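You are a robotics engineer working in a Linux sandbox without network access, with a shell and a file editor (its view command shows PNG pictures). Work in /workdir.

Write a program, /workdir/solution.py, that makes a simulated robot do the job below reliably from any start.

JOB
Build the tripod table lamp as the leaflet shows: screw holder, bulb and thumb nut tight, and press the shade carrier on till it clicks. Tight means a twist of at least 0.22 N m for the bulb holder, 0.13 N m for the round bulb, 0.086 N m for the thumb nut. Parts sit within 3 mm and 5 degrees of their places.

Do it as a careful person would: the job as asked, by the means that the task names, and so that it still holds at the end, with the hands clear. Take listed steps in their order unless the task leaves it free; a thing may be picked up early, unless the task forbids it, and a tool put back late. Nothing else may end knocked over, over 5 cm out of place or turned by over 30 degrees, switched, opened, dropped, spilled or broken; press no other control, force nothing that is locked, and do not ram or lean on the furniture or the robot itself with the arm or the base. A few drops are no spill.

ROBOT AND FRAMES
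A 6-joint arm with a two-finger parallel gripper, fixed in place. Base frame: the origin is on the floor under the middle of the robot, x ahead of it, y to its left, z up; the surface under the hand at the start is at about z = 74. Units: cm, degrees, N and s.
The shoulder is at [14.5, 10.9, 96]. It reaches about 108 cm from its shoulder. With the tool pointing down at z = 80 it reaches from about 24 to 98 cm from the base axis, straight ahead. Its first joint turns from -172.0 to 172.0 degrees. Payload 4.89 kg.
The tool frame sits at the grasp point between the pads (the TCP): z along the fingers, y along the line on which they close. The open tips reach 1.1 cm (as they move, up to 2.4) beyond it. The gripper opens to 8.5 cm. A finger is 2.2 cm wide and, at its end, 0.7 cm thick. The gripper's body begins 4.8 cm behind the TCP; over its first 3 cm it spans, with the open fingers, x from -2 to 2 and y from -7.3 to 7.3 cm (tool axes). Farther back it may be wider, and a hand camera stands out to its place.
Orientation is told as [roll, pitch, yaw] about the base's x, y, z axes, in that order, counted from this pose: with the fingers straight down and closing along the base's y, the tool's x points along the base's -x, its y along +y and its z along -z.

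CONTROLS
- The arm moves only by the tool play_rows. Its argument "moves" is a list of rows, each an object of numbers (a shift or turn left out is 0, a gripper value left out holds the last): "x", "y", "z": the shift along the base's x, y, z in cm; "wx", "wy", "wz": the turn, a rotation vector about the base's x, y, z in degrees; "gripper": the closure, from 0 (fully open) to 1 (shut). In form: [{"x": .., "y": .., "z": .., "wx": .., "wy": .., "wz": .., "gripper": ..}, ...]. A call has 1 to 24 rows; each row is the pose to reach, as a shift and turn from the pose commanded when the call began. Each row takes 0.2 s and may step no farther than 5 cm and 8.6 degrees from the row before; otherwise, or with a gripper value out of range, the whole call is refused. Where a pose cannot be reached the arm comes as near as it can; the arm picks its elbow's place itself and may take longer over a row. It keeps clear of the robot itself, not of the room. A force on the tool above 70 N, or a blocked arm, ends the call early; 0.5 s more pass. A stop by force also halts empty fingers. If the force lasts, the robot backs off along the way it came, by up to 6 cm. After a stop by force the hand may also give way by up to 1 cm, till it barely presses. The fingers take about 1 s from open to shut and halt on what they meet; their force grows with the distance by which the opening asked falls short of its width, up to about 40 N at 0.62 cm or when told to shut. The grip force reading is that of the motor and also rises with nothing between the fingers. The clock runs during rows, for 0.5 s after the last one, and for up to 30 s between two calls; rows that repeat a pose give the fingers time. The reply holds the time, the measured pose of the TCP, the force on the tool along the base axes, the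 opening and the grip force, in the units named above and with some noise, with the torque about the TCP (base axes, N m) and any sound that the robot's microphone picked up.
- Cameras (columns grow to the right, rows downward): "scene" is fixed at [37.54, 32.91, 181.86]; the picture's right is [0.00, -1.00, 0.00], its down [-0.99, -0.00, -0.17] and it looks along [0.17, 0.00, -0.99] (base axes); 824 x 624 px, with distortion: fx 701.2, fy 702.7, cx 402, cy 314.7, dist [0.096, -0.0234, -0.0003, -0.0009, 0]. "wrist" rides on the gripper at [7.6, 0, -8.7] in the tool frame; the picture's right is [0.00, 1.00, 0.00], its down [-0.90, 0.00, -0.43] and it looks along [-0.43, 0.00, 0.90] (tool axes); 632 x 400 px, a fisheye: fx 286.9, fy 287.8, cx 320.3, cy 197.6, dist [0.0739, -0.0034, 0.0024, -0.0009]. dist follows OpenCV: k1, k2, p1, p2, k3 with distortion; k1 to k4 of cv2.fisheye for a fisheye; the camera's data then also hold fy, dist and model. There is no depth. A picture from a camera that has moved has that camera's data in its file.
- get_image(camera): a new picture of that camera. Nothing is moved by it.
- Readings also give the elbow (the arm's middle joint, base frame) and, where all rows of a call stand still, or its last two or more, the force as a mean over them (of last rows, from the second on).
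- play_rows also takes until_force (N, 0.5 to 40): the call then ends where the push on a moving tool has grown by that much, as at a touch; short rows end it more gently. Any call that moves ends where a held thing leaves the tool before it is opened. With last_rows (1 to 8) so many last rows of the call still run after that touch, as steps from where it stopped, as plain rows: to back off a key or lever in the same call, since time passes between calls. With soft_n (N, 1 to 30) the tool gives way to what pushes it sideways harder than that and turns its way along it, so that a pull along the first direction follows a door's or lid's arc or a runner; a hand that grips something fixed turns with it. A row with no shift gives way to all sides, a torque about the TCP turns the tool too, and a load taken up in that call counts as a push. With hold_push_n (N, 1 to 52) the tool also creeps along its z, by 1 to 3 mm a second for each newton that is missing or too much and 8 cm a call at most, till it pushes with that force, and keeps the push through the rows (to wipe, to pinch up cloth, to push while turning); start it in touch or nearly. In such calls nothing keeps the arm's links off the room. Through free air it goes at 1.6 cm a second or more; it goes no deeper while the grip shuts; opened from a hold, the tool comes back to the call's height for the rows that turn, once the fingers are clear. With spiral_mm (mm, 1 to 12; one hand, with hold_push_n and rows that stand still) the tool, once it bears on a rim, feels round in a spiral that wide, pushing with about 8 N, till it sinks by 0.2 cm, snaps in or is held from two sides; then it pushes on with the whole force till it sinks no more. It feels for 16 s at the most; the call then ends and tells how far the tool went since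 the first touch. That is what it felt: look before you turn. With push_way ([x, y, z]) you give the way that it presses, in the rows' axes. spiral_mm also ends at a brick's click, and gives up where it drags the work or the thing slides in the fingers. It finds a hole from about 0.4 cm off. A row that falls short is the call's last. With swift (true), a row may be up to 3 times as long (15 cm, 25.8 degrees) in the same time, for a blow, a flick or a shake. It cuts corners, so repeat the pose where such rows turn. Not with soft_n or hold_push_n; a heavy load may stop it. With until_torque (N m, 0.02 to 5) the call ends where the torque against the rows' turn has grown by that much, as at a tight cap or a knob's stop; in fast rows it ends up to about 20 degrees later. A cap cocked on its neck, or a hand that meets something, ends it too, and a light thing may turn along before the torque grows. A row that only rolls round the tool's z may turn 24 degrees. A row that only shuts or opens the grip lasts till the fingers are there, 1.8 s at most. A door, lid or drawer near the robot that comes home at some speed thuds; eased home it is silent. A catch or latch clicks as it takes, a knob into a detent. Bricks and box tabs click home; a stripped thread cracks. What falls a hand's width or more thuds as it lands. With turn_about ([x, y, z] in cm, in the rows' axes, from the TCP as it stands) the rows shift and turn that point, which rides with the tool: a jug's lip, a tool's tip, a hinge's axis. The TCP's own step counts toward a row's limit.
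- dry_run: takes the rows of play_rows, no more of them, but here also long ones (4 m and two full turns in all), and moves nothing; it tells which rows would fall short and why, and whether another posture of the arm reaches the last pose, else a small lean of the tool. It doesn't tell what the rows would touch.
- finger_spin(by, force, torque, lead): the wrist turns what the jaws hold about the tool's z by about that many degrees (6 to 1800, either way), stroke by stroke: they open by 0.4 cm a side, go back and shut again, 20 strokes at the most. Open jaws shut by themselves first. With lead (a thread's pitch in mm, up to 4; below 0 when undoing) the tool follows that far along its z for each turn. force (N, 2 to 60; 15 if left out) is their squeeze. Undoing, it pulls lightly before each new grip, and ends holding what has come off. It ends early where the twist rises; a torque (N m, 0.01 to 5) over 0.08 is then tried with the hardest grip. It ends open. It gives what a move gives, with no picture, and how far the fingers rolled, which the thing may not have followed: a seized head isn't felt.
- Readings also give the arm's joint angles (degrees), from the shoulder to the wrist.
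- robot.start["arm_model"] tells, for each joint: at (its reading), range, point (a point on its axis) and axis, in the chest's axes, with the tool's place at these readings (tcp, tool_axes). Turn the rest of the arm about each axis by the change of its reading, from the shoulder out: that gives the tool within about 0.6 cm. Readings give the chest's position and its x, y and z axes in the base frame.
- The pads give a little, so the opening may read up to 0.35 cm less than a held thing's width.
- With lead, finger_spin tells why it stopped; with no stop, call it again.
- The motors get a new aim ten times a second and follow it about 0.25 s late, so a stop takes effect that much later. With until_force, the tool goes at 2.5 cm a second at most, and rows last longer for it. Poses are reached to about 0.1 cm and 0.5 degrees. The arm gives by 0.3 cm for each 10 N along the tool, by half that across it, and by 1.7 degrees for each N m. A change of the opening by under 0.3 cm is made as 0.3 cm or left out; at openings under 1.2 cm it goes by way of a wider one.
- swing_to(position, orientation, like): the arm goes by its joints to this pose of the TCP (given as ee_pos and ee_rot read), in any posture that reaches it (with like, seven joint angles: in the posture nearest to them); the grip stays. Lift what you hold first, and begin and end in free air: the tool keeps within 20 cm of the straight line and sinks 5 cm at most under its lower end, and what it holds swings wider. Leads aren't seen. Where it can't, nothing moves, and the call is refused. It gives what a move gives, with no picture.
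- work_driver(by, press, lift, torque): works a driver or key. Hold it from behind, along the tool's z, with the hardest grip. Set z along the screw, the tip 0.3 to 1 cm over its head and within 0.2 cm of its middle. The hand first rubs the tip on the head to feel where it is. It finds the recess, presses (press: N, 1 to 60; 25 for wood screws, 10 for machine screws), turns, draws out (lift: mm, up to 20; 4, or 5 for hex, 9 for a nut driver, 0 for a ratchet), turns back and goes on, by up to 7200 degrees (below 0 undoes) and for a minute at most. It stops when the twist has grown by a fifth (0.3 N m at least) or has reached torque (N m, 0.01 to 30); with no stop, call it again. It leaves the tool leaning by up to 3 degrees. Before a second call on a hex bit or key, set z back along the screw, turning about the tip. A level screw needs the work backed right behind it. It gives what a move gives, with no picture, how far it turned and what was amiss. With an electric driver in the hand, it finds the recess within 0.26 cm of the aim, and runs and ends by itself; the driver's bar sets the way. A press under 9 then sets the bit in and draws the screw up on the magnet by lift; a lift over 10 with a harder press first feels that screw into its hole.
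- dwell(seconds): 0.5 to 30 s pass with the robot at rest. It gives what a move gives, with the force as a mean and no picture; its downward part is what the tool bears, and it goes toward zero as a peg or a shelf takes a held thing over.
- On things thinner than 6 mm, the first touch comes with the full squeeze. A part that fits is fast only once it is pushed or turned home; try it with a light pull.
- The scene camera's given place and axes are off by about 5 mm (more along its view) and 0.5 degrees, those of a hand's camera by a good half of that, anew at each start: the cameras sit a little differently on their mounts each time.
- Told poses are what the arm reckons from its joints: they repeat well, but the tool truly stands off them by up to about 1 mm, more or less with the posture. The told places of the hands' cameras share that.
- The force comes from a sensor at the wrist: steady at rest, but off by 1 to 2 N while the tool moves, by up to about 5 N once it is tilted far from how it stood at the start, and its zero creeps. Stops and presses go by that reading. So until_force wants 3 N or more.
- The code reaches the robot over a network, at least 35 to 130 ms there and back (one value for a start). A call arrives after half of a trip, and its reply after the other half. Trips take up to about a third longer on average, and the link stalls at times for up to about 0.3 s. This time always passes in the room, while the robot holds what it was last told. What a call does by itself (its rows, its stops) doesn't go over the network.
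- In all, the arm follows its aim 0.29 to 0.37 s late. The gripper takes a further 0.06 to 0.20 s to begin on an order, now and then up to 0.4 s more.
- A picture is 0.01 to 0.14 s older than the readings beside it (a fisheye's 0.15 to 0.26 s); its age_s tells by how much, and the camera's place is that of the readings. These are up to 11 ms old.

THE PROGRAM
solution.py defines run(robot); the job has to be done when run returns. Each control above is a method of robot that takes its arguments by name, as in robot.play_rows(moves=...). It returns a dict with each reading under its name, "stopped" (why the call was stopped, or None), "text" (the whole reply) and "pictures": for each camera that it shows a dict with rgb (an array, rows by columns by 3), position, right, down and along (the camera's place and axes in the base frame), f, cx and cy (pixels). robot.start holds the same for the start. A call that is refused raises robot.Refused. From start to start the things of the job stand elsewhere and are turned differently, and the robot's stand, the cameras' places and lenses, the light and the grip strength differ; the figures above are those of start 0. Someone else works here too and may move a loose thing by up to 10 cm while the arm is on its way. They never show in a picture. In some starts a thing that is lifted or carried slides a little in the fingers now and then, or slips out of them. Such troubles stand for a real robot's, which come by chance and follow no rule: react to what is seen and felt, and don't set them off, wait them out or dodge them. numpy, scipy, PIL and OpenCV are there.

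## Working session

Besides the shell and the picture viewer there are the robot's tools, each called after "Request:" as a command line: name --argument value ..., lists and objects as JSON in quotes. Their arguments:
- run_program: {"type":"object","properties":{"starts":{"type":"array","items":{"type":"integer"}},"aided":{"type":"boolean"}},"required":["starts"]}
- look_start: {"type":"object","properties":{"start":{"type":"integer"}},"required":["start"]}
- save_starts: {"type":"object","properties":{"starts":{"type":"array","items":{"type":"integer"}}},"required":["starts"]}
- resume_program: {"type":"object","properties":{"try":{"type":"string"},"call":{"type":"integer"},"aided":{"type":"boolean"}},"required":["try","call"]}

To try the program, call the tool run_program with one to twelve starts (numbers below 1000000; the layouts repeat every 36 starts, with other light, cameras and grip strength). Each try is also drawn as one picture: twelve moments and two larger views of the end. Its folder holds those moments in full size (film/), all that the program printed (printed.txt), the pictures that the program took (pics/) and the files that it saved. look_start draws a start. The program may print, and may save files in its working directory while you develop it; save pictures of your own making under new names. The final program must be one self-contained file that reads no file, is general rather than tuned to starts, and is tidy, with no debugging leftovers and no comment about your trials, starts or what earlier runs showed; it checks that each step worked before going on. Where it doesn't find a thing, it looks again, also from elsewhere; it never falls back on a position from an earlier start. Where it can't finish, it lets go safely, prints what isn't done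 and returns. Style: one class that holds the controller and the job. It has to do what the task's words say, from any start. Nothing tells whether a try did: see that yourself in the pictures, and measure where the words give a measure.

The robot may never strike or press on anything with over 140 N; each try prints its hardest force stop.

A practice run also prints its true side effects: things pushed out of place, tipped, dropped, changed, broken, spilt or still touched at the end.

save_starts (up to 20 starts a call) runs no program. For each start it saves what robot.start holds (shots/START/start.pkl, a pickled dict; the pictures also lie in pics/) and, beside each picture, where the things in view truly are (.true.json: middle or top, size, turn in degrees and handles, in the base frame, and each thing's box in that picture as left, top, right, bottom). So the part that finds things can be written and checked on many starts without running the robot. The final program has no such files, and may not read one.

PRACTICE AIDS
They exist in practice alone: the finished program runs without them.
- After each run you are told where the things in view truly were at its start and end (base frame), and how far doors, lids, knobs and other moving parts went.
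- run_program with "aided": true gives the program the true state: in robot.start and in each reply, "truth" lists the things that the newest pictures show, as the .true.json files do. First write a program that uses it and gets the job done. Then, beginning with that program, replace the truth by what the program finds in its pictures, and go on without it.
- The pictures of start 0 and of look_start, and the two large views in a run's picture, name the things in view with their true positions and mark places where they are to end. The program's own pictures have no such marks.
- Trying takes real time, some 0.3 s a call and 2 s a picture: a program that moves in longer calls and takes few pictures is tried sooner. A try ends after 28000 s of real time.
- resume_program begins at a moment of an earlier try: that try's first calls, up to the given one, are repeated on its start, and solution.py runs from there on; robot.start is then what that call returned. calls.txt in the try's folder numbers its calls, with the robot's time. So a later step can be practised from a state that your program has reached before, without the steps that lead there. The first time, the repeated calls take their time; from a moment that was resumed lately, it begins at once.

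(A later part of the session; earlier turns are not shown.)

```bash
cd /workdir && sed -n 1,480p src/f_job.py
```

```text
# ---------------------------------------------------------------- the controller and the job

TABLE_LEVEL = 74.0
KIT = {"foot": 1, "shade": 1, "leg": 3, "hub": 1, "holder": 1, "stand": 1, "bulb": 1, "carrier": 1, "nut": 1}
STACK = ("hub", "holder", "bulb", "carrier", "shade", "nut")
ROW_KEYS = ("x", "y", "z", "wx", "wy", "wz")
BARE, SCANT, AMPLE = 0.15, 0.35, 1.5
FOOT_ERRORS = ((0, 0, 0), (0.5, 0, 6), (-0.5, 0, -6), (0, 0.5, 0), (0, -0.5, 0))


class LampBuilder:
    """Drives the arm and builds the lamp. A step that fails raises RuntimeError and is tried again."""

    def __init__(self, robot):
        self.robot, self.troubles = robot, (RuntimeError, ValueError, LookupError, robot.Refused)
        self.arm = arm_layout(robot.start)
        self.level = TABLE_LEVEL
        self.mount, self.calibrated, self.colour = frame(), False, None
        self.field = self.table = None
        self.things, self.built, self.fallen = [], [], set()
        self.barred, self.shunned = [], []
        self.held = self.hold = self.doubted = None
        self.surveys = 0
        self.read(robot.start)
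        self.goal = self.tool

    # ------------------------------------------------------------ moving

    def read(self, reply):
        self.reply = reply
        rot = Rotation.from_euler("xyz", reply["ee_rot"], degrees=True).as_matrix()
        self.tool = frame(rot @ TOOL_DOWN, reply["ee_pos"])
        self.joints = np.delete(reply["joint angles"], 2)
        self.gap = reply["finger_gap"]
        if self.held:
            self.put(self.held, self.tool @ inverse(self.hold["pose"]))

    def check_hold(self):
        if self.held and (self.gap < self.hold["empty"] or "left the tool" in (self.reply["stopped"] or "")):
            thing, self.held = self.held, None
            self.lose(thing, "slipped out of the fingers")

    def follow(self, poses, **options):
        """Plays tool poses in turn. Returns False if a touch that was asked for ended the move."""
        poses = [pose for a, b in zip([self.tool] + poses, poses) for pose in straight(a, b, 4.5)]
        for first in range(0, len(poses), 23):
            batch = poses[first:first + 23]
            rows = [dict(zip(ROW_KEYS, map(float, difference(self.tool, pose)))) for pose in batch]
            self.read(self.robot.play_rows(moves=rows + rows[-1:], **options))
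            self.check_hold()
            if "blocked" in (self.reply["stopped"] or ""):
                self.barred.append(self.tool)
            elif self.reply["stopped"] and options:
                return False
            if self.reply["stopped"] or not alike(self.tool, batch[-1], 1.2, 4):
                raise RuntimeError(f"a move ended short ({self.reply['stopped'] or 'out of reach'})")
        return True

    def line(self, goal, step=2.0, **options):
        return self.follow(straight(self.tool, goal, step), **options)

    def settle(self, goal):
        """Goes to a near pose and corrects what is left over."""
        for _ in range(3):
            self.line(goal, 1.0)
            if alike(self.tool, goal, 0.04, 0.35):
                break

    def set_gap(self, gap):
        self.read(self.robot.play_rows(moves=[dict(gripper=float(np.clip(1 - gap / 8.5, 0, 1)))] * 2))

    def pause(self):
        self.read(self.robot.dwell(seconds=0.5))
        self.check_hold()

    def go(self, goal):
        self.goal, path = goal, self.route(goal)
        if path is None:
            raise RuntimeError("no free way for the arm")
        self.follow(path)

    # ------------------------------------------------------------ planning

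    def all(self, kind):
        return [thing for thing in self.things if thing["kind"] == kind]

    def one(self, kind):
        """A part of this kind, a loose one if there is any."""
        found = sorted(self.all(kind), key=self.is_built)
        if not found:
            raise RuntimeError(f"the {kind} wasn't found")
        return found[0]

    def is_built(self, thing):
        return any(thing is other for other in self.built)

    def others(self, *left_out):
        return [thing for thing in self.things if not any(thing is other for other in left_out)]

    def clearance(self, spheres, things):
        """Least distance of spheres from the room's obstacles and from these parts."""
        points, radii = spheres[:, :3], spheres[:, 3]
        least = 3.0
        if self.field is not None:
            cells = (points - [*AREA[0], self.level]).T
            least = min(least, (ndimage.map_coordinates(self.field, cells, order=1, mode="nearest") - radii).min())
        for thing in things:
            least = min(least, (part_distance(thing, points, radii + least) - radii).min())
        return least

    def room_at(self, joints, gap, things, load=None, floor=0.1):
        """Clearance of the whole arm; below zero also if it comes too near itself or within `floor` of the table."""
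        if joints is None:
            return -np.inf
        spheres, leeway = robot_spheres(self.arm, joints, gap, load)
        leeway = min(leeway, (spheres[:, 2] - spheres[:, 3]).min() - self.level - floor)
        return min(leeway if leeway < 0 else np.inf, self.clearance(spheres, things))

    def room(self, stations, things, floor=0.1):
        """Least clearance over tool poses, each with its opening; none at poses that have given trouble."""
        joints = [arm_joints(self.arm, tool) for tool, _ in stations]
        barred = any(alike(stations[0][0], tool, 1.0, 14) for tool in self.barred)
        barred |= any(alike(tool, goal, 1.8, 8) for tool, _ in stations for goal in self.shunned)
        least = -np.inf if barred or any(q is None for q in joints) else np.inf
        for q, (_, gap) in zip(joints, stations):
            if least > 0:
                least = min(least, self.room_at(q, gap, things, floor=floor))
        return least

    def load(self):
        return placed_spheres(part(self.held["kind"], inverse(self.hold["pose"]))) if self.held else None

    def waypoints(self, goal):
        """Poses by which a move may go: over and behind its two ends, and high over the table between them."""
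        for end in (self.tool, goal):
            outward = heading(bearing(end[:3, 3] - self.arm["base"]))
            aside = np.cross(Z, outward)
            yield from (backed(end, 7), shifted(end, 5 * Z))
            shifts = (0 * Z, -9 * outward, -18 * outward, 7 * outward, 10 * aside, -10 * aside)
            for height, shift in itertools.product((12, 21.5, 28, 35, 42), shifts):
                if self.level + height > end[2, 3] - 6:
                    yield shifted(end, shift + Z * max(self.level + height - end[2, 3], 0))
        first, last = (bearing(end[:3, 3] - self.arm["base"]) for end in (self.tool, goal))
        for azimuth, radius, height in itertools.product(np.linspace(first, last, 3), (40, 52, 66), (34, 45)):
            yield self.lookout(azimuth, radius, 0, height)

    def route(self, goal):
        """Tool poses that lead to a goal over everything in the way, or None."""
        things, load = self.others(self.held), self.load()
        nodes = [self.joints] + [arm_joints(self.arm, pose) for pose in (goal, *self.waypoints(goal))]
        if nodes[1] is None:
            return None
        nodes = np.array([q for q in nodes if q is not None])
        spots = np.array([arm_chain(self.arm, q)[0][:3, 3] for q in nodes])

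        @remembered
        def room(q):
            return self.room_at(q, self.gap, things, load, 1.0)

        def surcharge(a, b):
            """Nothing for ample room all the way, much for scant room; near a tight end less is asked."""
            charge = 0
            for q in joint_steps(nodes[a], nodes[b])[::-1]:
                ranges = np.linalg.norm(spots[:2] - arm_chain(self.arm, q)[0][:3, 3], axis=1)
                ends = np.array([room(nodes[0]), room(nodes[1])])
                if room(q) < min(0.5, *(ends - 0.2 + (0.04 + np.clip(-0.15 * ends, 0, 0.25)) * ranges)):
                    return np.inf
                charge = max(charge, 100 * (min(AMPLE, *(ends + 0.12 * ranges)) - room(q)))
            return charge

        lengths = joint_distance(nodes, nodes[:, None]) + 12
        high = spots[:, 2] > self.level + (11 if self.held else 21)
        lengths[(cdist(spots[:, :2], spots[:, :2]) > 11) & ~np.outer(high, high)] = np.inf
        path = cheapest_path(lengths, surcharge)
        if path is None:
            return None
        steps = [q for a, b in zip(path, path[1:]) for q in joint_steps(nodes[a], nodes[b])]
        return thinned(self.tool, [arm_chain(self.arm, q)[0] for q in steps[:-1]] + [goal])

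    def pick_room(self, thing, hold, things, floor=0.1):
        tool = thing["pose"] @ hold["pose"]
        room = self.room([(tool, hold["opening"]), (tool, hold["width"]), (backed(tool, 3), hold["opening"]),
                          (backed(tool, 6), hold["opening"]), (shifted(tool, 4 * Z), hold["width"])], things, floor)
        for gap in (hold["opening"], hold["width"] + 0.7) if room > 0 else ():
            hand = hand_spheres(round(gap, 1))
            if (shape_distance(SHAPES[thing["kind"]], apply(hold["pose"], hand[:, :3])) - hand[:, 3]).min() < 0.05:
                return -np.inf
        return room

    def plan(self, thing, holds, goals=(), lift=0, things=None, least=SCANT):
        """The best pair of a hold and one of the goals, as (hold, goal's index), or None."""
        things = [other for other in (self.things if things is None else things) if other is not thing]

        @remembered
        def strain(tool):
            joints = arm_joints(self.arm, tool) if tool[2, 2] < 0.1 else None
            return np.inf if joints is None else (joints[5] / 250) ** 2 + max(30 - joints[2], 0) / 30

        @remembered
        def pick_room(i):
            return self.pick_room(thing, holds[i], things)

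        @remembered
        def place_room(tool, over, width):
            if any(arm_joints(self.arm, pose, spare=4) is None for pose in (tool, over)):
                return -np.inf
            return self.room([(tool, width + 0.8), (over, width), (backed(tool, 3), width + 0.8),
                              (backed(tool, 7), width + 0.8)], things)

        options = []
        for i, hold in enumerate(holds):
            cost = hold["cost"] + strain(thing["pose"] @ hold["pose"])
            if cost < np.inf:
                pairs = [(cost + strain(goal @ hold["pose"]), i, j) for j, goal in enumerate(goals)]
                options += pairs or [(cost, i, None)]
        best, choice = -np.inf, None
        for cost, i, j in sorted(options, key=lambda option: option[0]):
            if 2 * AMPLE - cost <= best:
                break
            room = min(AMPLE, pick_room(i))
            if room > least and room + AMPLE - cost > best:
                there = AMPLE if j is None else min(AMPLE, place_room(
                    goals[j] @ holds[i]["pose"], above(thing["kind"], goals[j], holds[i], lift), holds[i]["width"]))
                if there > min(least, SCANT) and room + there - cost > best:
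                    best, choice = room + there - cost, (holds[i], j)
        return choice

    # ------------------------------------------------------------ looking

    def look(self):
        self.pause()
        view = make_view(self.robot.get_image(camera="wrist")["pictures"]["wrist"], self.tool, self.gap)
        aim(view, self.mount, 0.1 if self.calibrated else 0.8)
        if self.colour is not None:
            develop(view, self.colour)
        return view

    def lookout(self, azimuth, radius, roll, height=36):
        """A tool pose from which the camera overlooks the table."""
        spot = self.arm["base"] * [1, 1, 0] + heading(azimuth) * radius + Z * (self.level + height)
        return frame(leaning(azimuth, 6, roll), spot)

    def tour(self, poses):
        """Pictures from those of the poses that the arm can safely reach."""
        views = []
        for pose in poses:
            clear = self.room_at(arm_joints(self.arm, pose), self.gap, self.others(self.held), self.load()) > AMPLE
            path = self.route(pose) if clear else None
            if path:
                self.follow(path)
                if not self.held and self.gap < 8 and self.room_at(self.joints, 8.5, self.things) > AMPLE:
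                    self.set_gap(8.5)
                views.append(self.look())
                if self.held:
                    blot(views[-1], views[-1]["mask"], placed_spheres(self.held))
        return views

    def chart(self, views, guessed=()):
        heights, self.table = obstacle_heights(views, [*self.others(self.held), *guessed], self.level, self.arm["base"])
        self.field = distance_field(heights)

    def survey(self):
        """Looks over the table from near the robot and from farther out, finds the parts and charts the rest."""
        shift = (0, 6, -5, 3)[self.surveys % 4]
        self.surveys += 1
        views = self.tour([self.lookout(azimuth - abs(shift), 46, 4 * shift) for azimuth in (70, 45, 20, -5)])
        if self.colour is None and views:
            self.colour = table_colour(views, self.level)
            for view in views:
                develop(view, self.colour)
            self.chart(views)
        views += self.tour([self.lookout(azimuth + shift, 62 + shift, 80 * (-1) ** i, 34 + 4 * bool(self.built))
                            for i, azimuth in enumerate(range(-10, 101, 12))])
        if len(views) < 3:
            raise RuntimeError("too few places to look from")
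        if not self.calibrated:
            self.find_camera(views)
            self.chart(views)
            views += self.calibrate(views)
        self.find_parts(views)
        self.chart(views)

    def find_camera(self, views):
        """A first correction of the camera's mount from how the foot shows; finds the tall parts with it."""
        results = []
        for foot in proposals("foot", colour_slices(views, self.level), self.level, 4):
            for view in views:
                aim(view, self.mount, 0.8)
            near = best_views(foot, views, 10)
            if len(near) > 2:
                face_sockets(foot, near)
                change = adjust([foot], near, *resting_slack(foot), (1.5, 1.2, 0.8, 0.5, 0.3, 0.2), (), MOUNT_SLACK)
                results.append((score([foot], near), change, foot))
        merit, change, foot = max(results, key=lambda result: result[0], default=(0, None, None))
        if merit < SEEN:
            raise RuntimeError("the foot wasn't found")
        self.mount = self.mount @ change
        for view in views:
            aim(view, self.mount, 0.4)
        self.things = [foot] + detect("shade", 1, views, colour_slices(views, self.level), self.level, [foot])

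    def close_views(self, spot, ranges, ways):
        """Pictures of a spot, from as near as is safe, with the hand rolled, tilted and turned aside in these ways."""
        azimuth, views = bearing(spot - self.arm["base"]), []
        for roll, tilt, side in ways:
            rot = leaning(azimuth + side, tilt, roll)
            poses = [frame(rot, spot - rot @ (CAMERA_PLACE + unit([-0.25, 0, 0.97]) * far)) for far in ranges]
            safe = [pose for pose in poses if self.room([(pose, self.gap)], self.others(self.held)) > 2.5]
            views += self.tour(safe[:1])
        return views

    def calibrate(self, views):
        """Corrects the camera's mount from close views of the foot, and returns those."""
        foot = self.one("foot")
        close = self.close_views(foot["pose"][:3, 3] + 4 * Z, (22, 26, 30, 35), (
            (-100, 15, 0), (-60, 30, -35), (0, 25, 0), (0, -8, 0), (60, 30, 35), (100, 15, 0), (155, 50, 0)))
        change = adjust([foot], close + best_views(foot, views, 6), *resting_slack(foot, level=0.06),
                        (0.6, 0.4, 0.3, 0.2, 0.15, 0.12), self.things, MOUNT_SLACK)
        shares = [agreement(foot, view, self.things) for view in close]
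        if len(close) < 3 or any(share < SEEN and count > 30 for share, count in shares):
            raise RuntimeError("the foot isn't where it was seen")
        self.mount, self.calibrated = self.mount @ change, True
        for view in views + close:
            aim(view, self.mount)
        return close

    def find_parts(self, views):
        """Checks the known parts against new views and searches for those that are missing."""
        self.things = [thing for thing in self.things if not thing.get("lost")]
        loose = [thing for thing in self.others(self.held, *self.built) if thing["kind"] != "foot"]
        self.search_lamp(views)
        slices = functools.lru_cache(maxsize=None)(lambda: colour_slices(views, self.level))
        for foot in self.all("foot"):
            moved_away = not self.refit(foot, best_views(foot, views, 5))
            if moved_away:
                found = detect("foot", 1, views, slices(), self.level, [])
                if not found:
                    raise RuntimeError("the foot wasn't found again")
                self.put(foot, frame(foot["pose"][:3, :3], found[0]["pose"][:3, 3]))
            if moved_away or len(self.built) <= KIT["leg"]:
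                self.find_turn(foot, best_views(foot, views, 4), 0.4)
        self.things = self.others(*(thing for thing in loose if not self.refit(thing, best_views(thing, views, 5))))
        for kind, count in KIT.items():
            missing = count - sum(thing is not self.doubted for thing in self.all(kind))
            found = detect(kind, missing, views, slices(), self.level, self.others(self.held)) if missing else []
            if kind not in self.fallen:
                self.things, missing, found = self.things + found, missing - len(found), []
            if missing:
                self.chart(views, found)
                guesses = found + suspects(kind, views, slices(), self.level, self.others(self.held) + found)
                self.search(guesses, missing, views)
            if len(self.all(kind)) > count:
                self.things = self.others(self.doubted)
                self.built = [thing for thing in self.built if thing is not self.doubted]
        self.doubted = None

    def search_lamp(self, views):
        """Looks on the lamp for the part that is due, if it is missing. One that stands on its thread may stay."""
        for count, kind in enumerate(STACK, KIT["leg"]):
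            if count == len(self.built) and not self.all(kind):
                seat = self.one(SEATS[kind].base)["pose"] @ frame(pos=Z * SEATS[kind].height)
                merit, thing = perched(kind, seat, views, self.things, self.level)
                if merit > FOUND:
                    self.things.append(thing)
                    self.built += [thing] * (kind in THREADS)
                return

    def search(self, guesses, missing, views):
        """Looks from close by at the places where missing parts may lie, any way up."""
        for guess in guesses:
            if missing:
                self.things.append(guess)
                try:
                    close = self.close_views(centre(guess), (21, 25, 30),
                                             ((-90, 10, 0), (0, 5, 0), (90, 10, 0), (150, 45, 0)))
                finally:
                    self.things.pop()
                merit, thing = identify(guess, close + best_views(guess, views, max(4 - len(close), 0)),
                                        self.others(self.held), self.level)
                if merit > FOUND:
                    self.things.append(thing)
                    missing -= 1

    def lose(self, thing, trouble):
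        """Gives up the step; a loose part will be searched for anew."""
        if thing["kind"] != "foot" and not self.is_built(thing):
            thing["lost"] = True
            self.fallen.add(thing["kind"])
        raise RuntimeError(f"the {thing['kind']} {trouble}")

    def group(self, thing):
        """A thing and what moves with it: the foot carries all that is built."""
        return [thing] + self.built * (thing["kind"] == "foot")

    def put(self, thing, pose):
        """Notes a thing's new pose."""
        change = pose @ inverse(thing["pose"])
        for member in self.group(thing):
            member["pose"] = change @ member["pose"]
        thing["pose"] = pose

    def refit(self, thing, views, freedom=None, least=SEEN):
        """Measures anew where a thing is; the farther from its old place, the more clearly it has to show there.
        False if the views show it in neither."""
        start, group = thing["pose"], self.group(thing)
        if not freedom and thing["kind"] == "foot":
            freedom = start, (0.4, 0.4, 0.08, 0, 0, 10 * (len(self.built) < KIT["leg"]))
        before = score(group, views, self.things)
        adjust(group, views, *(freedom or resting_slack(thing, 0.5)), (0.5, 0.35, 0.25, 0.15, 0.12), self.things)
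        after = score(group, views, self.things)
        if before > least and after + 0.1 - 0.2 * np.linalg.norm(difference(start, thing["pose"])[:3]) < before:
            self.put(thing, start)
        elif max(after, score([thing], views, self.things)) <= least:
            self.put(thing, start)
            return before > least
        return True

    def find_turn(self, thing, views, shift):
        """Measures anew a thing with three legs or spokes that may have turned by any angle."""
        start, trials = thing["pose"], []
        for yaw in range(-56, 60, 8):
            self.put(thing, start @ frame(turn(Z, yaw)))
            if self.refit(thing, views, (thing["pose"], (shift, shift, 0.08, 0, 0, 8))):
                own, whole = (score(members, views, self.things) for members in ([thing], self.group(thing)))
                trials.append((own + 0.15 * whole - abs(yaw) / 4000, thing["pose"]))
        self.put(thing, max(trials, key=lambda trial: trial[0], default=(0, start))[1])
        return bool(trials)

    def pads(self):
        """The frame between the pads about which a held part can pivot."""
        return self.tool @ frame(pos=Z * (finger_reach(self.gap) - 0.8))

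    def measure_hold(self, view):
        """Measures how the held part sits in the fingers, also if it has slid there."""
        thing, others, pads = self.held, self.others(self.held), self.pads()
        if thing["kind"] == "shade":
            self.find_turn(thing, [view], 0.1)
        lean, trials = 1.0 if thing["kind"] in ("leg", "bulb", "carrier") else 0.15, []
        for x, z, tilt in [(0, 0, 0), *itertools.product((0, -0.5, 0.5), (0, 0.5), (0, -8, 8))]:
            trial = part(thing["kind"], pads @ twist((x, 0, z, 0, tilt, 0)) @ inverse(pads) @ thing["pose"])
            slack = (0.4, 0.05, 0.3, 0.5, 6, 0.5) if trials else (0.1, 0.05, 0.04, lean / 2, lean, 0.4)
            adjust([trial], [view], pads, slack, (0.35, 0.25, 0.15, 0.12), others)
            trials.append((agreement(trial, view, others)[0] + 0.1 * (not trials), trial["pose"]))
            if trials[0][0] > 0.75:
                break
        merit, pose = max(trials, key=lambda trial: trial[0])
        if merit > SEEN:
            thing["pose"], self.hold["pose"] = pose, inverse(pose) @ self.tool

    def measure_tip(self, view, rise):
        """Measures the hold once more, now that a touch has shown the part's lower end to be higher by `rise`."""
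        thing = self.held
        sight = tip(thing) - view["pose"][:3, 3]
        beyond = rise - np.clip(rise, -0.06, 0.06)
        thing["pose"] = shifted(thing["pose"], sight * [1, 1, 0] * beyond / sight[2] + rise * Z)
        lean = 1.0 if thing["kind"] == "bulb" else 0.15
        adjust([thing], [view], frame(turn(Z, bearing(self.tool[:3, 1]) - 90), tip(thing)),
               (0.08, 0.06, 0.02, lean / 2, 3 * lean, lean), (0.25, 0.15, 0.12), self.others(thing))
        self.hold["pose"] = inverse(thing["pose"]) @ self.tool

    # ------------------------------------------------------------ handling

    def approach(self, thing, hold):
        """Looks at a part from close by and brings the open fingers round it."""
        if abs(self.gap - hold["opening"]) > 0.3:
            self.set_gap(hold["opening"])
        self.go(backed(thing["pose"] @ hold["pose"], 6))
        if not self.refit(self.one("foot") if self.is_built(thing) else thing, [self.look()]):
            self.lose(thing, "isn't where it was")
        tool = thing["pose"] @ hold["pose"]
        if self.pick_room(thing, hold, self.others(*self.group(thing)), -0.05) < 0.1:
            raise RuntimeError(f"the {thing['kind']} doesn't lie as it seemed")
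        self.line(backed(tool, 3))
        if not self.line(tool, 0.4, until_force=6):
            self.barred.append(tool)
            self.line(backed(tool, 6))
            self.lose(thing, "couldn't be reached, as the fingers met something")
        self.settle(tool)

    def grip(self, thing, width):
```

```bash
cd /workdir && sed -n 480,1088p src/f_job.py | head -330
```

```text
    def grip(self, thing, width):
        """Shuts the fingers, gently on the bulb, and checks that the part is between them."""
        self.set_gap(width - 0.55 if thing["kind"] == "bulb" else 0)
        if not max(width - 0.4, 0.08) < self.gap < width + 0.3:
            self.let_go(width + 1.3)
            self.lose(thing, "isn't between the fingers")

    def pick(self, thing, hold, lift=4.0):
        self.approach(thing, hold)
        self.grip(thing, hold["width"])
        offset = (inverse(self.tool) @ thing["pose"] @ hold["pose"])[:3, 3] * [1, 0, 1]
        empty = self.gap - 0.25 if thing["kind"] == "bulb" else self.gap / 2
        self.hold = dict(hold, pose=hold["pose"] @ frame(pos=-offset), empty=empty, rest=thing["pose"])
        self.held = thing
        self.line(shifted(self.tool, lift * Z), 1.0)

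    def let_go(self, gap, back=6.0):
        self.held = None
        self.set_gap(gap)
        self.line(backed(self.tool, back), 1.0)

    def set_down(self, goal):
        """Puts the held part on the table."""
        thing = self.held
        self.go(shifted(goal @ self.hold["pose"], 4 * Z))
        self.measure_hold(self.look())
        tool = goal @ self.hold["pose"]
        self.line(shifted(tool, 2 * Z), 1.0)
        self.feel(tool[:3, 3] - self.tool[:3, 3] - 0.4 * Z)
        self.let_go(self.hold["width"] + 1.2)
        thing["pose"], thing["askew"] = goal, False
        if not self.refit(thing, [self.look()]):
            self.lose(thing, "didn't stay where it was put")

    def put_back(self):
        """Returns what the hand holds to where it was taken from."""
        if self.held:
            self.set_down(self.hold["rest"])

    def spots(self, start, radius, things, reach=(40, 78)):
        """Places on the table with so much free room round them, nearest to `start` first."""
        cells = grid(1.0, self.level + 1)[::2, ::2][ndimage.distance_transform_edt(self.table)[::2, ::2] > radius]
        ranges = np.linalg.norm((cells - self.arm["base"])[:, :2], axis=1)
        cells = cells[(ranges > reach[0]) & (ranges < reach[1])].astype(float)
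        for thing in things:
            cells = cells[distances_to(thing, cells) > radius + 0.5]
        return cells[np.argsort(np.linalg.norm((cells - start)[:, :2], axis=1))] * [1, 1, 0] + Z * start[2]

    def next_goals(self, thing):
        """Where a final hold has to take a part next, as far as that is settled, and how high over that it comes."""
        kind = thing["kind"]
        if upset(thing):
            spot = np.r_[centre(thing)[:2], self.level]
            there = resting(kind, next_rests(thing)[0][0], bearing(self.arm["base"] - spot), spot)
            return [there["pose"] @ twin for twin in twins(kind)], 4
        seat = STAND_SEAT if kind == "bulb" and lies(thing) else SEATS[kind]
        if seat is STAND_SEAT or self.is_built(self.one(seat.base)):
            base, poses = self.free_seats(kind, seat, self.things)
            return [base @ pose for pose in poses], seat.looks[0]
        return (), 0

    def places(self, thing, others, shunned):
        """A resting part at free places from which it could be taken with a final hold, near and open ones first."""
        middle, radius = centre(thing), max(part_box(thing["kind"])[1][:2 + lies(thing)])
        spots = [spot for spot in [middle, *self.spots(middle, radius + 2.5, others)[::2]]
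                 if all(distances_to(other, spot) > radius + 8 for other in shunned)][:150]
        cramped = [max(-self.clearance(np.r_[spot + 10 * Z, radius + 7][None], []), 0) for spot in spots]
        costs = [np.linalg.norm(spot - middle) / 12 + lack / 2 for spot, lack in zip(spots, cramped)]
        options = sorted((cost + abs(yaw) / 90, i, yaw)
                         for i, cost in enumerate(costs) for yaw in (0, 25, -25, 55, -55, 90, -90, 135, -135, 180))
        for _, i, yaw in options:
            there = part(thing["kind"], frame(turn(Z, yaw), spots[i]) @ shifted(thing["pose"], -middle))
            if self.clearance(placed_spheres(there), others) > 1.0 and self.plan(
                    there, grasps(there, True), *self.next_goals(there), others, 0.9):
                yield there["pose"]

    def relay(self, thing, shunned=()):
        """Moves a part to a better place, turning over an upset one if it can. False if the part can't be moved."""
        kind, others = thing["kind"], self.others(thing)
        ways = [(RESTS[kind] + UPSETS.get(kind, []), False)]
        if upset(thing):
            ways.insert(0, (next_rests(thing), True))
        for rests, turning in ways:
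            holds = [hold for hold in grasps(thing, turning) if self.pick_room(thing, hold, others) > BARE]
            as_it_lies = kind in ("bulb", "carrier") and not thing.get("askew")
            places = self.places(thing if as_it_lies else settled(thing, rests, self.level), others, shunned)
            for place in itertools.islice(places, 120 if holds else 0):
                goals = [place @ twin for twin in twins(kind)] if turning else [place]
                choice = self.plan(thing, holds, goals, 4, least=BARE)
                if choice:
                    self.pick(thing, choice[0])
                    self.set_down(goals[choice[1]])
                    return True
        return False

    def clear_round(self, thing):
        """Moves away another part that keeps the hand from this one; a fitted shade is taken off again."""
        foot = self.one("foot")
        for shade in self.all("shade"):
            if self.is_built(shade) and distances_to(shade, centre(thing)) < 8:
                self.built.pop()
                return self.relay(shade, [thing]) and self.relay(thing, [foot])
        near = sorted(self.others(thing, *self.built), key=lambda other: distances_to(other, centre(thing)))
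        for count, other in enumerate(near[:3], 1):
            rest = self.others(thing, *(member for gone in near[:count] for member in self.group(gone)))
            if not any(self.pick_room(thing, hold, rest) > BARE for hold in grasps(thing, False)):
                continue
            if other is foot and len(self.built) <= KIT["leg"]:
                return self.move_foot(lambda pose: distances_to(thing, pose[:3, 3]) > 15, [0])
            if other["kind"] not in ("foot", "stand") and self.relay(other, [thing]):
                return
        self.lose(thing, "can't be reached")

    def take_off(self, shade):
        """Lifts a shade that has fallen round the lamp by its wall, and puts it on the table."""
        others, way = self.others(shade), way_off(shade["pose"], self.one("foot")["pose"])
        holds = [hold for hold in wall_grasps(shade, False)
                 if self.room([(pose @ hold["pose"], hold["width"]) for pose in way], others) > BARE]
        for place in itertools.islice(self.places(settled(shade, RESTS["shade"], self.level), others, ()), 120):
            choice = self.plan(shade, holds, [place], 4, least=BARE)
            if choice:
                self.pick(shade, choice[0], 0)
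                start, self.hold["rest"] = self.tool, place
                if self.follow([pose @ self.hold["pose"] for pose in way], until_force=7):
                    return self.set_down(place)
                self.feel(start[:3, 3] - self.tool[:3, 3])
                self.let_go(choice[0]["opening"])
                break
        self.lose(shade, "doesn't come off the lamp")

    def make_ready(self, thing):
        """Sees to it that a part can be taken with a final hold."""
        offset = centre(thing) - self.one("foot")["pose"][:3, 3]
        if thing["kind"] == "shade" and np.hypot(*offset[:2]) < 8 and offset[2] < 19.5:
            self.take_off(thing)
        for _ in range(6):
            if not upset(thing) and self.plan(thing, grasps(thing, True), *self.next_goals(thing)):
                break
            if not self.relay(thing):
                self.clear_round(thing)
        else:
            self.lose(thing, "can't be brought to lie right")
        if thing["kind"] == "bulb" and lies(thing):
            self.release(thing, self.insert(thing, STAND_SEAT))

    def free_seats(self, kind, seat, things):
        """The pose of a part's base among these things, and the poses that the part may take on it."""
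        foot, base = (next((t["pose"] for t in things if t["kind"] == name), None) for name in ("foot", seat.base))
        if base is None:
            raise RuntimeError(f"the {seat.base} wasn't found")
        taken = [apply(inverse(self.one("foot")["pose"]), leg["pose"][:3, 3]) for leg in self.built]
        return base, seat_poses(kind, seat, bearing(foot[:3, 0]) - bearing(base[:3, 0]), taken)

    def seat_plan(self, thing, seat, things):
        """The hold and the pose on its base for a part among these things, or None."""
        base, poses = self.free_seats(thing["kind"], seat, things)
        choice = self.plan(thing, grasps(thing, True), [base @ pose for pose in poses], seat.looks[0], things)
        return choice and (choice[0], poses[choice[1]])

    def insert(self, thing, seat):
        """Takes a part and sets it into or onto its base; returns its place there. The fingers still hold it."""
        choice = self.seat_plan(thing, seat, self.things)
        if not choice:
            raise RuntimeError(f"there is no room to fit the {thing['kind']}")
        base, (hold, pose) = self.one(seat.base), choice
        self.pick(thing, hold)
        if not (self.plant if thing["kind"] == "leg" else self.lower)(base, pose, seat):
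            self.line(shifted(self.tool, (seat.looks[0] - seat.entry) * Z), 0.5)
            self.put_back()
            self.lose(thing, "doesn't go on")
        return base["pose"] @ pose

    def lower(self, base, pose, seat):
        """Lowers a round part onto its base, feeling for the hole, till it sinks in or its thread holds against a light
        pull. False if it stays on the rim."""
        def over(lift, shift=0):
            return shifted(base["pose"] @ pose @ self.hold["pose"], lift * Z + shift)

        def height():
            return self.tool[2, 3] - over(0)[2, 3]

        across, entered = unit(over(0)[:3, 1] * [1, 1, 0]), min(0.45, seat.entry / 2 + 0.03)
        self.go(over(seat.looks[0], seat.beside * across))
        for lift in seat.looks:
            self.line(over(lift, seat.beside * across), 0.25, until_force=5)
            self.measure_hold(self.measure_base(base))
            self.settle(over(lift, seat.beside * across))
        if seat.beside:
            if not self.feel((seat.entry - 1.2 - height()) * Z):
                return False
            rim = self.tool[2, 3]
            self.line(shifted(self.tool, 0.5 * Z))
            view = self.measure_base(base)
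            self.measure_tip(view, over(seat.entry)[2, 3] - rim)
            entered += rim - over(seat.entry)[2, 3]
        hanging = self.reply["wrist_force"][2]
        for along, aside in PROBES:
            self.settle(over(height(), along * np.cross(across, Z) + aside * across))
            self.feel(-(height() + 0.7) * Z)
            if 0.15 < height() < seat.entry - 0.15:
                self.feel(-(height() + 0.7) * Z, 9)
            if height() < entered:
                return True
            lift = (max(seat.entry - height(), 0) + 0.3) * Z
            self.line(shifted(self.tool, lift), 0.3)
            if self.held["kind"] in THREADS and hanging - self.reply["wrist_force"][2] > 3.5:
                self.line(shifted(self.tool, -lift), 0.3)
                return True
        return False

    def plant(self, foot, pose, seat):
        """Dips a tilted leg's corner into its socket, slides it to the two far walls and stands the leg up there."""
        def over(lift, *shifts):
            _, *ways = leading_corner(foot["pose"] @ pose, self.hold)
            return shifted(above("leg", foot["pose"] @ pose, self.hold, seat.entry + lift), np.dot(shifts, ways))

        def height():
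            return self.tool[2, 3] - over(0, 0, 0)[2, 3]

        high = seat.looks[0] - seat.entry
        self.go(over(high, 0, seat.beside))
        self.measure_hold(self.measure_base(foot))
        self.settle(over(high - 1, 0, seat.beside))
        if not self.feel(-high * Z):
            return False
        rim, seen = height(), self.hold["pose"]
        _, ahead, outward = leading_corner(foot["pose"] @ pose, self.hold)
        slides = ((0.05 * Z, 0.9 * outward), (0.02 * Z - 0.05 * outward, 1.3 * ahead - 0.22 * Z),
                  (0.04 * Z, 0.8 * ahead))
        for probe in LEG_PROBES:
            self.line(shifted(self.tool, (rim + 0.4 - height()) * Z), 0.3)
            self.settle(over(rim + 0.4, *probe))
            self.feel(-1.2 * Z)
            if height() < rim - 0.1 and all(self.line(shifted(self.tool, ease)) and self.feel(way, 3)
                                            for ease, way in slides):
                self.stand_up(foot["pose"] @ pose)
                self.feel(-1.6 * Z, 8)
                if tip(self.held)[2] < foot["pose"][2, 3] + FOOT_TOP + rim - 0.8 * seat.entry:
                    return True
                self.line(shifted(self.tool, 1.8 * Z), 0.3)
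                self.hold["pose"] = seen
        return False

    def stand_up(self, place):
        """Turns the leg upright about its leading corner. If the walls were felt well off where they were seen,
        the leg has pivoted between the pads by that much."""
        leg, pads = self.held, self.pads()
        corner, ahead, outward = leading_corner(place, self.hold)
        sweep = np.cross(pads[:3, 1], tip(leg) - pads[:3, 3]) * [1, 1, 0]
        off = (corner - 0.08 * ahead - leading_corner(leg["pose"], self.hold)[0]) @ unit(sweep)
        pivot = np.degrees((off - np.clip(off, -0.2, 0.2)) / np.linalg.norm(sweep))
        leg["pose"] = pads @ frame(turn(Y, pivot)) @ inverse(pads) @ leg["pose"]
        self.hold["pose"] = inverse(leg["pose"]) @ self.tool
        shift = leading_corner(leg["pose"], self.hold)[0] - corner + 0.07 * ahead + 0.05 * outward
        self.line(shifted(place @ self.hold["pose"], shift), 0.3)

    def feel(self, way, force=4):
        """Moves the hand slowly till it bears on something, as a second touch confirms; False if it met nothing."""
        goal, idle, last = shifted(self.tool, way), np.array(self.reply["wrist_force"]), None

        def bears():
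            return (idle - self.reply["wrist_force"]) @ unit(way) > 0.6 * force

        while not self.line(goal, 0.08, until_force=force):
            if bears() or last is not None and alike(last, self.tool, 0.1, 2):
                return True
            last = self.tool
        return bears()

    def measure_base(self, base):
        """Takes a picture, which it returns, and measures in it where the part is that takes the next one."""
        view, root = self.look(), base if base["kind"] == "stand" else self.one("foot")
        seen = self.refit(root, [view], least=SEEN if base is root else GLIMPSED)
        if base["kind"] == "carrier":
            seen |= self.refit(base, [view], (base["pose"], (0.03, 0.03, 0, 0.6, 0.6, 3)))
        if base["kind"] == "shade":
            seen |= self.refit(base, [view], (base["pose"] @ frame(pos=Z * BOSS_TOP), (0.15, 0.15, 0, 0.7, 0.7, 3)))
        if not seen:
            raise RuntimeError(f"the {base['kind']} isn't where it was")
        return view

    def release(self, thing, place):
        """Opens the fingers, backs off and checks that the part has stayed in its place."""
        self.let_go(self.hold["width"] + (0.8 if thing["kind"] == "leg" else 1.5))
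        thing["pose"] = place
        seen = self.refit(thing, [self.look()], (frame(pos=centre(thing)), (0.15, 0.15, 0.05, 1, 1, 2)))
        turned = difference(place, thing["pose"])[5] if thing["kind"] == "carrier" else 0
        thing["pose"] = place @ frame(turn(Z, turned))
        if not seen:
            self.doubted = thing
            raise RuntimeError(f"the {thing['kind']} doesn't show in its place")

    # ------------------------------------------------------------ the lamp's place

    def lamp_at(self, pose):
        """Copies of the foot and all that is built on it, with the foot at this pose."""
        foot = self.one("foot")
        return [part(thing["kind"], pose @ inverse(foot["pose"]) @ thing["pose"]) for thing in self.group(foot)]

    def move_foot(self, suits, yaws):
        """Sees to it that the foot stands at a pose that `suits` accepts."""
        foot = self.one("foot")
        for tries in itertools.count():
            if suits(foot["pose"]):
                return
            if tries == 3:
                raise RuntimeError("the foot doesn't come to stand right")
            self.carry_foot(*self.foot_move(suits, yaws))

    def foot_move(self, suits, yaws):
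        """The least move of the foot to a pose that suits, also if it turns out a little off: hold, pose and lift."""
        foot = self.one("foot")
        start, loose = foot["pose"], self.others(foot, *self.built)
        plate = placed_spheres(foot)[placed_spheres(foot)[:, 2] < self.level + 2]
        ways = [spot - start[:3, 3] for spot in self.spots(start[:3, 3], 10.5, loose, (48, 80))]
        nudges = [2.5 * heading(azimuth) for azimuth in range(0, 360, 45)]
        ways += [way for way in nudges if self.clearance(plate + np.r_[way, 0], loose) > 0]
        options = []
        for way in [0 * Z, *ways]:
            sweep = np.vstack([plate + np.r_[step, 0] for step in np.linspace(0 * Z, way, 12)[1:]])
            rises = (rise for rise in (0, 2.7, 4.2, 6.2)
                     if not way.any() or self.clearance(sweep + [0, 0, rise, 0], loose) > 0)
            for rise in itertools.islice(rises, 1):
                options += [(np.linalg.norm(way) / 8 + rise / 2 + abs(yaw) / 120, 1.8 + rise,
                             frame(turn(Z, yaw) @ start[:3, :3], start[:3, 3] + way)) for yaw in yaws]
        for errors in (FOOT_ERRORS, FOOT_ERRORS[:1]):
            for _, lift, pose in sorted(options, key=lambda option: option[0]):
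                if all(suits(pose @ frame(turn(Z, yaw), (x, y, 0))) for x, y, yaw in errors):
                    holds = [hold for hold in grasps(foot, True)
                             if self.in_reach(shifted(start @ hold["pose"], lift * Z),
```

```bash
cd /workdir && sed -n 810,1088p src/f_job.py
```

```text
                                              shifted(pose @ hold["pose"], lift * Z))]
                    choice = self.plan(foot, holds, [pose], lift, loose)
                    if choice:
                        return choice[0], pose, lift
        raise RuntimeError("there is no good place for the lamp")

    def in_reach(self, start, end):
        """Whether the tool can go straight from one pose to another without a jump of the arm."""
        joints = [arm_joints(self.arm, pose) for pose in [start] + straight(start, end, 3)]
        return all(q is not None for q in joints) and abs(np.diff(joints, axis=0)).max(initial=0) < 30

    def carry_foot(self, hold, pose, lift):
        """Lifts the foot by its rod, just clear of what is in the way, and sets it down at a pose."""
        foot = self.one("foot")
        try:
            self.pick(foot, hold, lift)
            self.line(shifted(pose @ self.hold["pose"], lift * Z), 1.5)
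        finally:
            if self.held is foot:
                self.feel((pose[2, 3] - foot["pose"][2, 3] - 1.0) * Z, 11)
                self.let_go(hold["opening"])
            self.put(foot, frame(turn(Z, facing(foot)), [*foot["pose"][:2, 3], pose[2, 3]]))
        views = [self.look(), *self.close_views(centre(foot), (22, 26, 30), ((0, 25, 0),))]
        if not self.find_turn(foot, views, 0.4):
            raise RuntimeError("the foot isn't where it was put")

    def site_suits(self, pose):
        """Whether all remaining parts can be fetched and fitted with the foot at this pose."""
        spot = pose[:3, 3]
        if not 50 < np.linalg.norm((spot - self.arm["base"])[:2]) < 77:
            return False
        if self.clearance(np.array([[*(spot + Z * height), 10.5] for height in (20, 27, 34)]), []) < AMPLE:
            return False
        things, stages = self.others(self.one("foot"), *self.built) + self.lamp_at(pose), []
        for thing in map(self.one, STACK):
            if not self.is_built(thing):
                seat = SEATS[thing["kind"]]
                stages.append((thing, seat, things))
                base = next(other["pose"] for other in things if other["kind"] == seat.base)
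                fitted = part(thing["kind"], base @ seat_poses(thing["kind"], seat)[0] @ frame(pos=-seat.travel * Z))
                things = [fitted if other is thing else other for other in things]
        return all(self.seat_plan(*stage) for stage in reversed(stages))

    # ------------------------------------------------------------ the steps

    def fit_leg(self, number):
        if len(self.built) >= number:
            return
        legs = [leg for leg in self.all("leg") if not self.is_built(leg)]
        if not legs:
            raise RuntimeError("a leg wasn't found")
        leg = max(legs, key=lambda leg: (bool(leg.get("askew")), bool(self.plan(leg, grasps(leg, True)))))
        self.make_ready(leg)
        loose = self.others(self.one("foot"), *self.built)
        self.move_foot(lambda pose: self.seat_plan(leg, SEATS["leg"], loose + self.lamp_at(pose)), range(-160, 180, 20))
        place = self.insert(leg, SEATS["leg"])
        self.built.append(leg)
        leg["surface"] = WOOD_ON_WOOD
        self.release(leg, place)

    def choose_site(self):
        for kind in STACK:
            self.make_ready(self.one(kind))
        self.move_foot(self.site_suits, [0])

    def straighten(self, leg):
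        """Pinches a standing leg's faces, which sets it upright in its socket, and pushes it home."""
        choice = self.plan(leg, standing_leg_grasps(leg), least=BARE)
        if not choice:
            raise RuntimeError("there is no room to straighten a leg")
        self.approach(leg, choice[0])
        self.grip(leg, choice[0]["width"])
        self.feel(-1.2 * Z, 7)
        self.let_go(2.6, 7)

    def sight_legs(self):
        """Measures from several sides how the tripod is turned, as carrier and shade have to line up with it."""
        foot = self.one("foot")
        views = self.close_views(foot["pose"][:3, 3] + 4 * Z, (22, 26, 30, 35),
                                 ((0, 25, -60), (0, 45, -45), (0, 40, 0), (0, 45, 45), (0, 25, 60)))
        if len(views) > 1:
            self.refit(foot, views, (foot["pose"], (0.4, 0.4, 0.08, 0, 0, 3)))

    def fit(self, kind):
        thing = self.one(kind)
        if not self.is_built(thing):
            self.make_ready(thing)
            if kind == "hub":
                for leg in self.all("leg"):
                    self.straighten(leg)
            elif kind == "carrier":
                self.sight_legs()
            elif kind == "nut":
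                self.fit("shade")
            place = self.insert(thing, SEATS[kind])
            self.built.append(thing)
            if kind in THREADS:
                self.centre_on(thing, place)
            else:
                self.release(thing, place)
        elif kind in THREADS:
            choice = self.plan(thing, grasps(thing, True))
            if not choice:
                raise RuntimeError(f"there is no room to turn the {kind}")
            self.approach(thing, choice[0])
        if kind in THREADS:
            self.screw(thing)
        elif kind == "carrier":
            self.press(thing)

    def centre_on(self, thing, place):
        """Loosens the grip on a part that has just been set on, and puts the tool on that part's axis."""
        width, low = ROUND_GRIPS[thing["kind"]]
        tool = frame(leaning(bearing(-self.tool[:3, 0]), 0), thing["pose"][:3, 3] + Z * (low + finger_reach(width)))
        self.held, thing["pose"] = None, place
        self.set_gap(width + 1.0)
        self.settle(tool)

    def screw(self, thing):
        """Spins a part down its thread, then tightens it to its twist."""
        kind = thing["kind"]
        pitch, seat = THREADS[kind][0], SEATS[kind]
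        try:
            for _ in range(8):
                self.read(self.robot.finger_spin(by=1800, lead=pitch, torque=0.07, force=15))
                thing["turned"] = thing.get("turned", 0) + self.reply.get("fingers rolled", 0)
                stop = self.reply["stopped"]
                if stop and "twist" not in stop:
                    self.doubted = thing
                    raise RuntimeError(f"the {kind} doesn't screw on ({stop})")
                if stop and thing["turned"] / 360 * pitch / 10 > 0.8 * seat.travel:
                    break
            else:
                raise RuntimeError(f"the {kind} doesn't screw home")
            thing["pose"] = self.one(seat.base)["pose"] @ frame(pos=Z * (seat.height - seat.travel))
            self.tighten(thing)
            if kind == "nut":
                self.line_up(thing)
        finally:
            self.let_go(ROUND_GRIPS[kind][0] + 1.5)

    def twist_felt(self, readings):
        twists = []
        for _ in range(readings):
            self.pause()
            twists.append(self.reply["ft_torque"][2])
        return np.mean(twists)

    def take_turn(self, thing):
        """Grips a screwed part anew with the wrist wound back and bears down on it; returns the idle twist."""
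        width = ROUND_GRIPS[thing["kind"]][0]
        self.set_gap(width + 1.0)
        if self.joints[5] > 90:
            self.line(self.tool @ frame(turn(Z, -90)))
        self.settle(frame(leaning(bearing(-self.tool[:3, 0]) + self.joints[5] + 60, 0), thing["grip"]))
        idle = self.twist_felt(5)
        self.grip(thing, width)
        self.line(shifted(self.tool, -THREADS[thing["kind"]][2] * Z))
        return idle

    def tighten(self, thing):
        """Turns a part in small steps till it bears its twist."""
        kind, thing["grip"] = thing["kind"], self.tool[:3, 3]
        tight = THREADS[kind][1]
        for _ in range(4):
            idle = self.take_turn(thing)
            while self.joints[5] < 60:
                felt = self.reply["ft_torque"][2] - idle
                if felt > tight and self.twist_felt(4) - idle > tight:
                    return
                self.line(self.tool @ frame(turn(Z, 2.5 if felt > 0.6 * tight and kind != "nut" else 5)))
        raise RuntimeError(f"the {kind} doesn't get tight")

    def line_up(self, nut):
        """Turns the tight nut on, which takes shade and carrier along, till the spokes stand between the legs.
        A skew between the two is shared out. If the carrier rides up meanwhile, it is pushed home again."""
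        shade, carrier, foot = map(self.one, ("shade", "carrier", "foot"))
        skew = shade.setdefault("skew", wrap(facing(carrier) - facing(shade) - SEAT_YAWS["carrier"][0], 60))
        goal = facing(foot) + SEAT_YAWS["shade"][0] - np.clip(skew / 3, -2, 2)
        shade["pose"] = frame(turn(Z, facing(shade)), [*self.tool[:2, 3], shade["pose"][2, 3]])
        for tries in range(12):
            if not self.find_turn(shade, [self.look()], 0.15):
                raise RuntimeError("the shade doesn't show")
            way = (facing(shade) - goal + 3) % 120 - 3
            if shade["pose"][2, 3] > carrier["pose"][2, 3] + SEATS["shade"].height + 0.25:
                self.feel(-1.0 * Z, 18)
                continue
            if way < 1.5 + tries / 8:
                return
            way = min(0.85 * way, 60) if way > 10 else way
            if self.joints[5] + way > 75:
                self.take_turn(nut)
            self.follow([self.tool @ frame(turn(Z, yaw)) for yaw in np.linspace(0, way, int(way / 3) + 2)[1:]])
            self.put(shade, shade["pose"] @ frame(turn(Z, -way)))
        raise RuntimeError("the shade doesn't line up with the legs")

    def press(self, carrier):
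        """Shuts the fingers round the carrier's stud, which sets it upright, and presses on its saddle till it clicks.
        Each new try is made across the last one."""
        across = carrier["across"] = 90 - carrier.get("across", 90)
        holds = [dict(grasp(leaning(azimuth, 0), Z * (SADDLE_TOP + 0.5), 1.0), opening=3.2)
                 for azimuth in (across, across + 180)]
        upright = part("carrier", frame(turn(Z, facing(carrier)), carrier["pose"][:3, 3]))
        choice = self.plan(upright, holds, things=self.others(carrier))
        if not choice:
            raise RuntimeError("there is no room to press the carrier")
        tool = upright["pose"] @ choice[0]["pose"]
        self.set_gap(3.2)
        self.go(backed(tool, 5))
        self.line(tool, 0.5, until_force=5)
        self.set_gap(1.0)
        idle, clicked = self.reply["wrist_force"][2], False
        while not clicked and self.reply["wrist_force"][2] - idle < 40 and self.tool[2, 3] > tool[2, 3] - 2.5:
            self.line(shifted(self.tool, -0.2 * Z))
            clicked = "snap" in str(self.reply.get("heard"))
        for _ in range(3):
            self.line(shifted(self.tool, 0.8 * Z))
        self.line(backed(tool, 5), 1.0)
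        if not clicked:
            raise RuntimeError("the carrier doesn't click on")
        height = SEATS["carrier"].height - SEATS["carrier"].travel
        carrier["pose"] = frame(upright["pose"][:3, :3], apply(self.one("holder")["pose"], height * Z))

    def rise(self):
        """Lifts the hand, and what it holds, straight up above the lamp's height, as far as there is room."""
        def room(pose):
            return self.room_at(arm_joints(self.arm, pose), self.gap, self.others(self.held))

        lowest = placed_spheres(self.held)[:, 2].min() if self.held else self.tool[2, 3]
        least = min(0, room(self.tool) - 0.2)
        poses = straight(self.tool, shifted(self.tool, max(self.level + 29.5 - lowest, 0) * Z), 1.5)
        self.follow(list(itertools.takewhile(lambda pose: room(pose) > least, poses)))

    def attempt(self, step):
        """Runs a step; after a failure it looks over the table again, empties the hand and tries anew.
        Where the same trouble comes twice, the next few tries go another way."""
        before = None
        for tries in range(12):
            if tries % 6 == 0:
                self.shunned = []
            try:
                if tries and step != self.survey:
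                    self.rise()
                    self.survey()
                    self.put_back()
                step()
                return True
            except self.troubles as trouble:
                print(f"Trouble: {trouble}.")
                self.shunned += [self.goal] * (str(trouble) == before)
                before = str(trouble)
        return False

    def withdraw(self):
        """Puts down what the hand holds, on the spot if it can't go back, and lifts the hand clear of the table."""
        try:
            self.rise()
            self.put_back()
        finally:
            if self.held:
                self.feel((self.level - 1.0 - placed_spheres(self.held)[:, 2].min()) * Z)
                self.let_go(self.hold["opening"])
        self.go(self.lookout(bearing(self.tool[:3, 3] - self.arm["base"]), 48, 0, 38))

    def build(self):
        steps = [("finding the parts", self.survey),
                 *((f"leg {n}", functools.partial(self.fit_leg, n)) for n in (1, 2, 3)),
                 ("placing the foot", self.choose_site), *((kind, functools.partial(self.fit, kind)) for kind in STACK)]
        while steps and self.attempt(steps[0][1]):
            steps.pop(0)
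        try:
            self.withdraw()
        except self.troubles as trouble:
            print(f"Trouble: {trouble}.")
        print("Not done: " + ", ".join(name for name, _ in steps) + "." if steps else "The lamp is built.")


def run(robot):
    LampBuilder(robot).build()
```

```bash
cd /workdir && grep -n "def obstacle_heights" -A75 src/c_vision.py; grep -n "def distance_field" -A16 src/c_vision.py; grep -n "def lean_back" -A25 src/c_vision.py
```

```text
434:def obstacle_heights(views, known, level, base):
435-    """Heights of all that isn't a known part, and where the table is bare, in cells of 1 cm.
436-
437-    A spot is free down to the lowest line of sight that passes over it to bare table. Beyond the
438-    table's outline and the robot's own surroundings stand walls.
439-    """
440-    ground = grid(1.0, level)
441-    votes = []
442-    for view in views:
443-        usable = view["mask"].copy()
444-        for thing in known:
445-            blot(view, usable, placed_spheres(thing) + [0, 0, 0, 0.4])
446-        votes.append(sample(np.dstack([bare_table(view) * usable, usable]).astype(np.float32), project(view, ground)))
447-    bare, seen = sum(votes).transpose(2, 0, 1)
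448-    table = pieces_of(bare > 0.45 * np.maximum(seen, 1), 1000)
449-    if not table.any():
450-        raise RuntimeError("no table in sight")
451-    ranges = np.linalg.norm(ground[..., :2] - base[:2], axis=-1)
452-    outline = hull(table | ndimage.binary_erosion(rectangle(table)) & (ranges > 75))
453-    for thing in known:
454-        under = distances_to(thing, ground) < 2.2
455-        table |= ndimage.binary_fill_holes(under) & outline
456-    blocked = pieces_of(ndimage.binary_opening(outline & ~table & ((seen > 0.5) | (ranges > 42)), np.ones((2, 2))), 7)
457-    heights = np.where(blocked, TALLEST, 0.0)
458-    for height in np.arange(LOWEST, TALLEST):
459-        for view, vote in zip(views, votes):
460-            eye = view["pose"][:3, 3]
461-            ends = eye[:2] + (ground[..., :2] - eye[:2]) * (eye[2] - level) / max(eye[2] - level - height, 1)
462-            through = sample(vote[..., 0] * table, (ends - AREA[0])[..., ::-1]) > 0.9
463-            heights[through] = np.minimum(heights[through], height)
464-    heights = ndimage.grey_opening(heights, 2)
465-    lean_back(heights, base)
466-    heights[~hull(outline | (ranges < 38))] = np.inf
467-    return heights, outline & ~blocked
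468-
469-
470-def distance_field(heights):
471-    """Signed distance from the obstacles, in cells of 1 cm above the table."""
472-    free = heights[..., None] <= np.arange(50)
473-    return np.where(free, ndimage.distance_transform_edt(free), 1 - ndimage.distance_transform_edt(~free)) - 0.6
474-
475-
470:def distance_field(heights):
471-    """Signed distance from the obstacles, in cells of 1 cm above the table."""
472-    free = heights[..., None] <= np.arange(50)
473-    return np.where(free, ndimage.distance_transform_edt(free), 1 - ndimage.distance_transform_edt(~free)) - 0.6
474-
475-
416:def lean_back(heights, base):
417-    """Lowers the front of leaflets: tall things that lean away from a long, straight edge facing the robot."""
418-    labels, _ = ndimage.label(pieces_of(heights > 0.5 * TALLEST, 200))
419-    for label in range(1, labels.max() + 1):
420-        footprint = ndimage.binary_dilation(labels == label, iterations=10, mask=heights > 0)
421-        cells, edges = np.argwhere(footprint) + AREA[0] - base[:2], []
422-        for back in bearing(cells.mean(0)) + np.arange(-45, 45.0):
423-            depths = cells @ heading(back)[:2]
424-            fronts = np.arange(depths.min(), depths.max(), 0.25)
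425-            before, at, behind = (np.searchsorted(np.sort(depths), fronts + k) for k in (-2, 0, 2))
426-            lengths = (behind - 2 * at + before) / 2
427-            edges.append((lengths.max(), depths - fronts[lengths.argmax()]))
428-        length, depths = max(edges, key=lambda edge: edge[0])
429-        if length > 32:
430-            slope = np.where(depths > -1.5, np.maximum(2.0, LEAFLET_SLOPE * (depths + 1)), TALLEST)
431-            heights[footprint] = np.minimum(heights[footprint], slope)
432-
433-
434-def obstacle_heights(views, known, level, base):
435-    """Heights of all that isn't a known part, and where the table is bare, in cells of 1 cm.
436-
437-    A spot is free down to the lowest line of sight that passes over it to bare table. Beyond the
438-    table's outline and the robot's own surroundings stand walls.
439-    """
440-    ground = grid(1.0, level)
441-    votes = []
```

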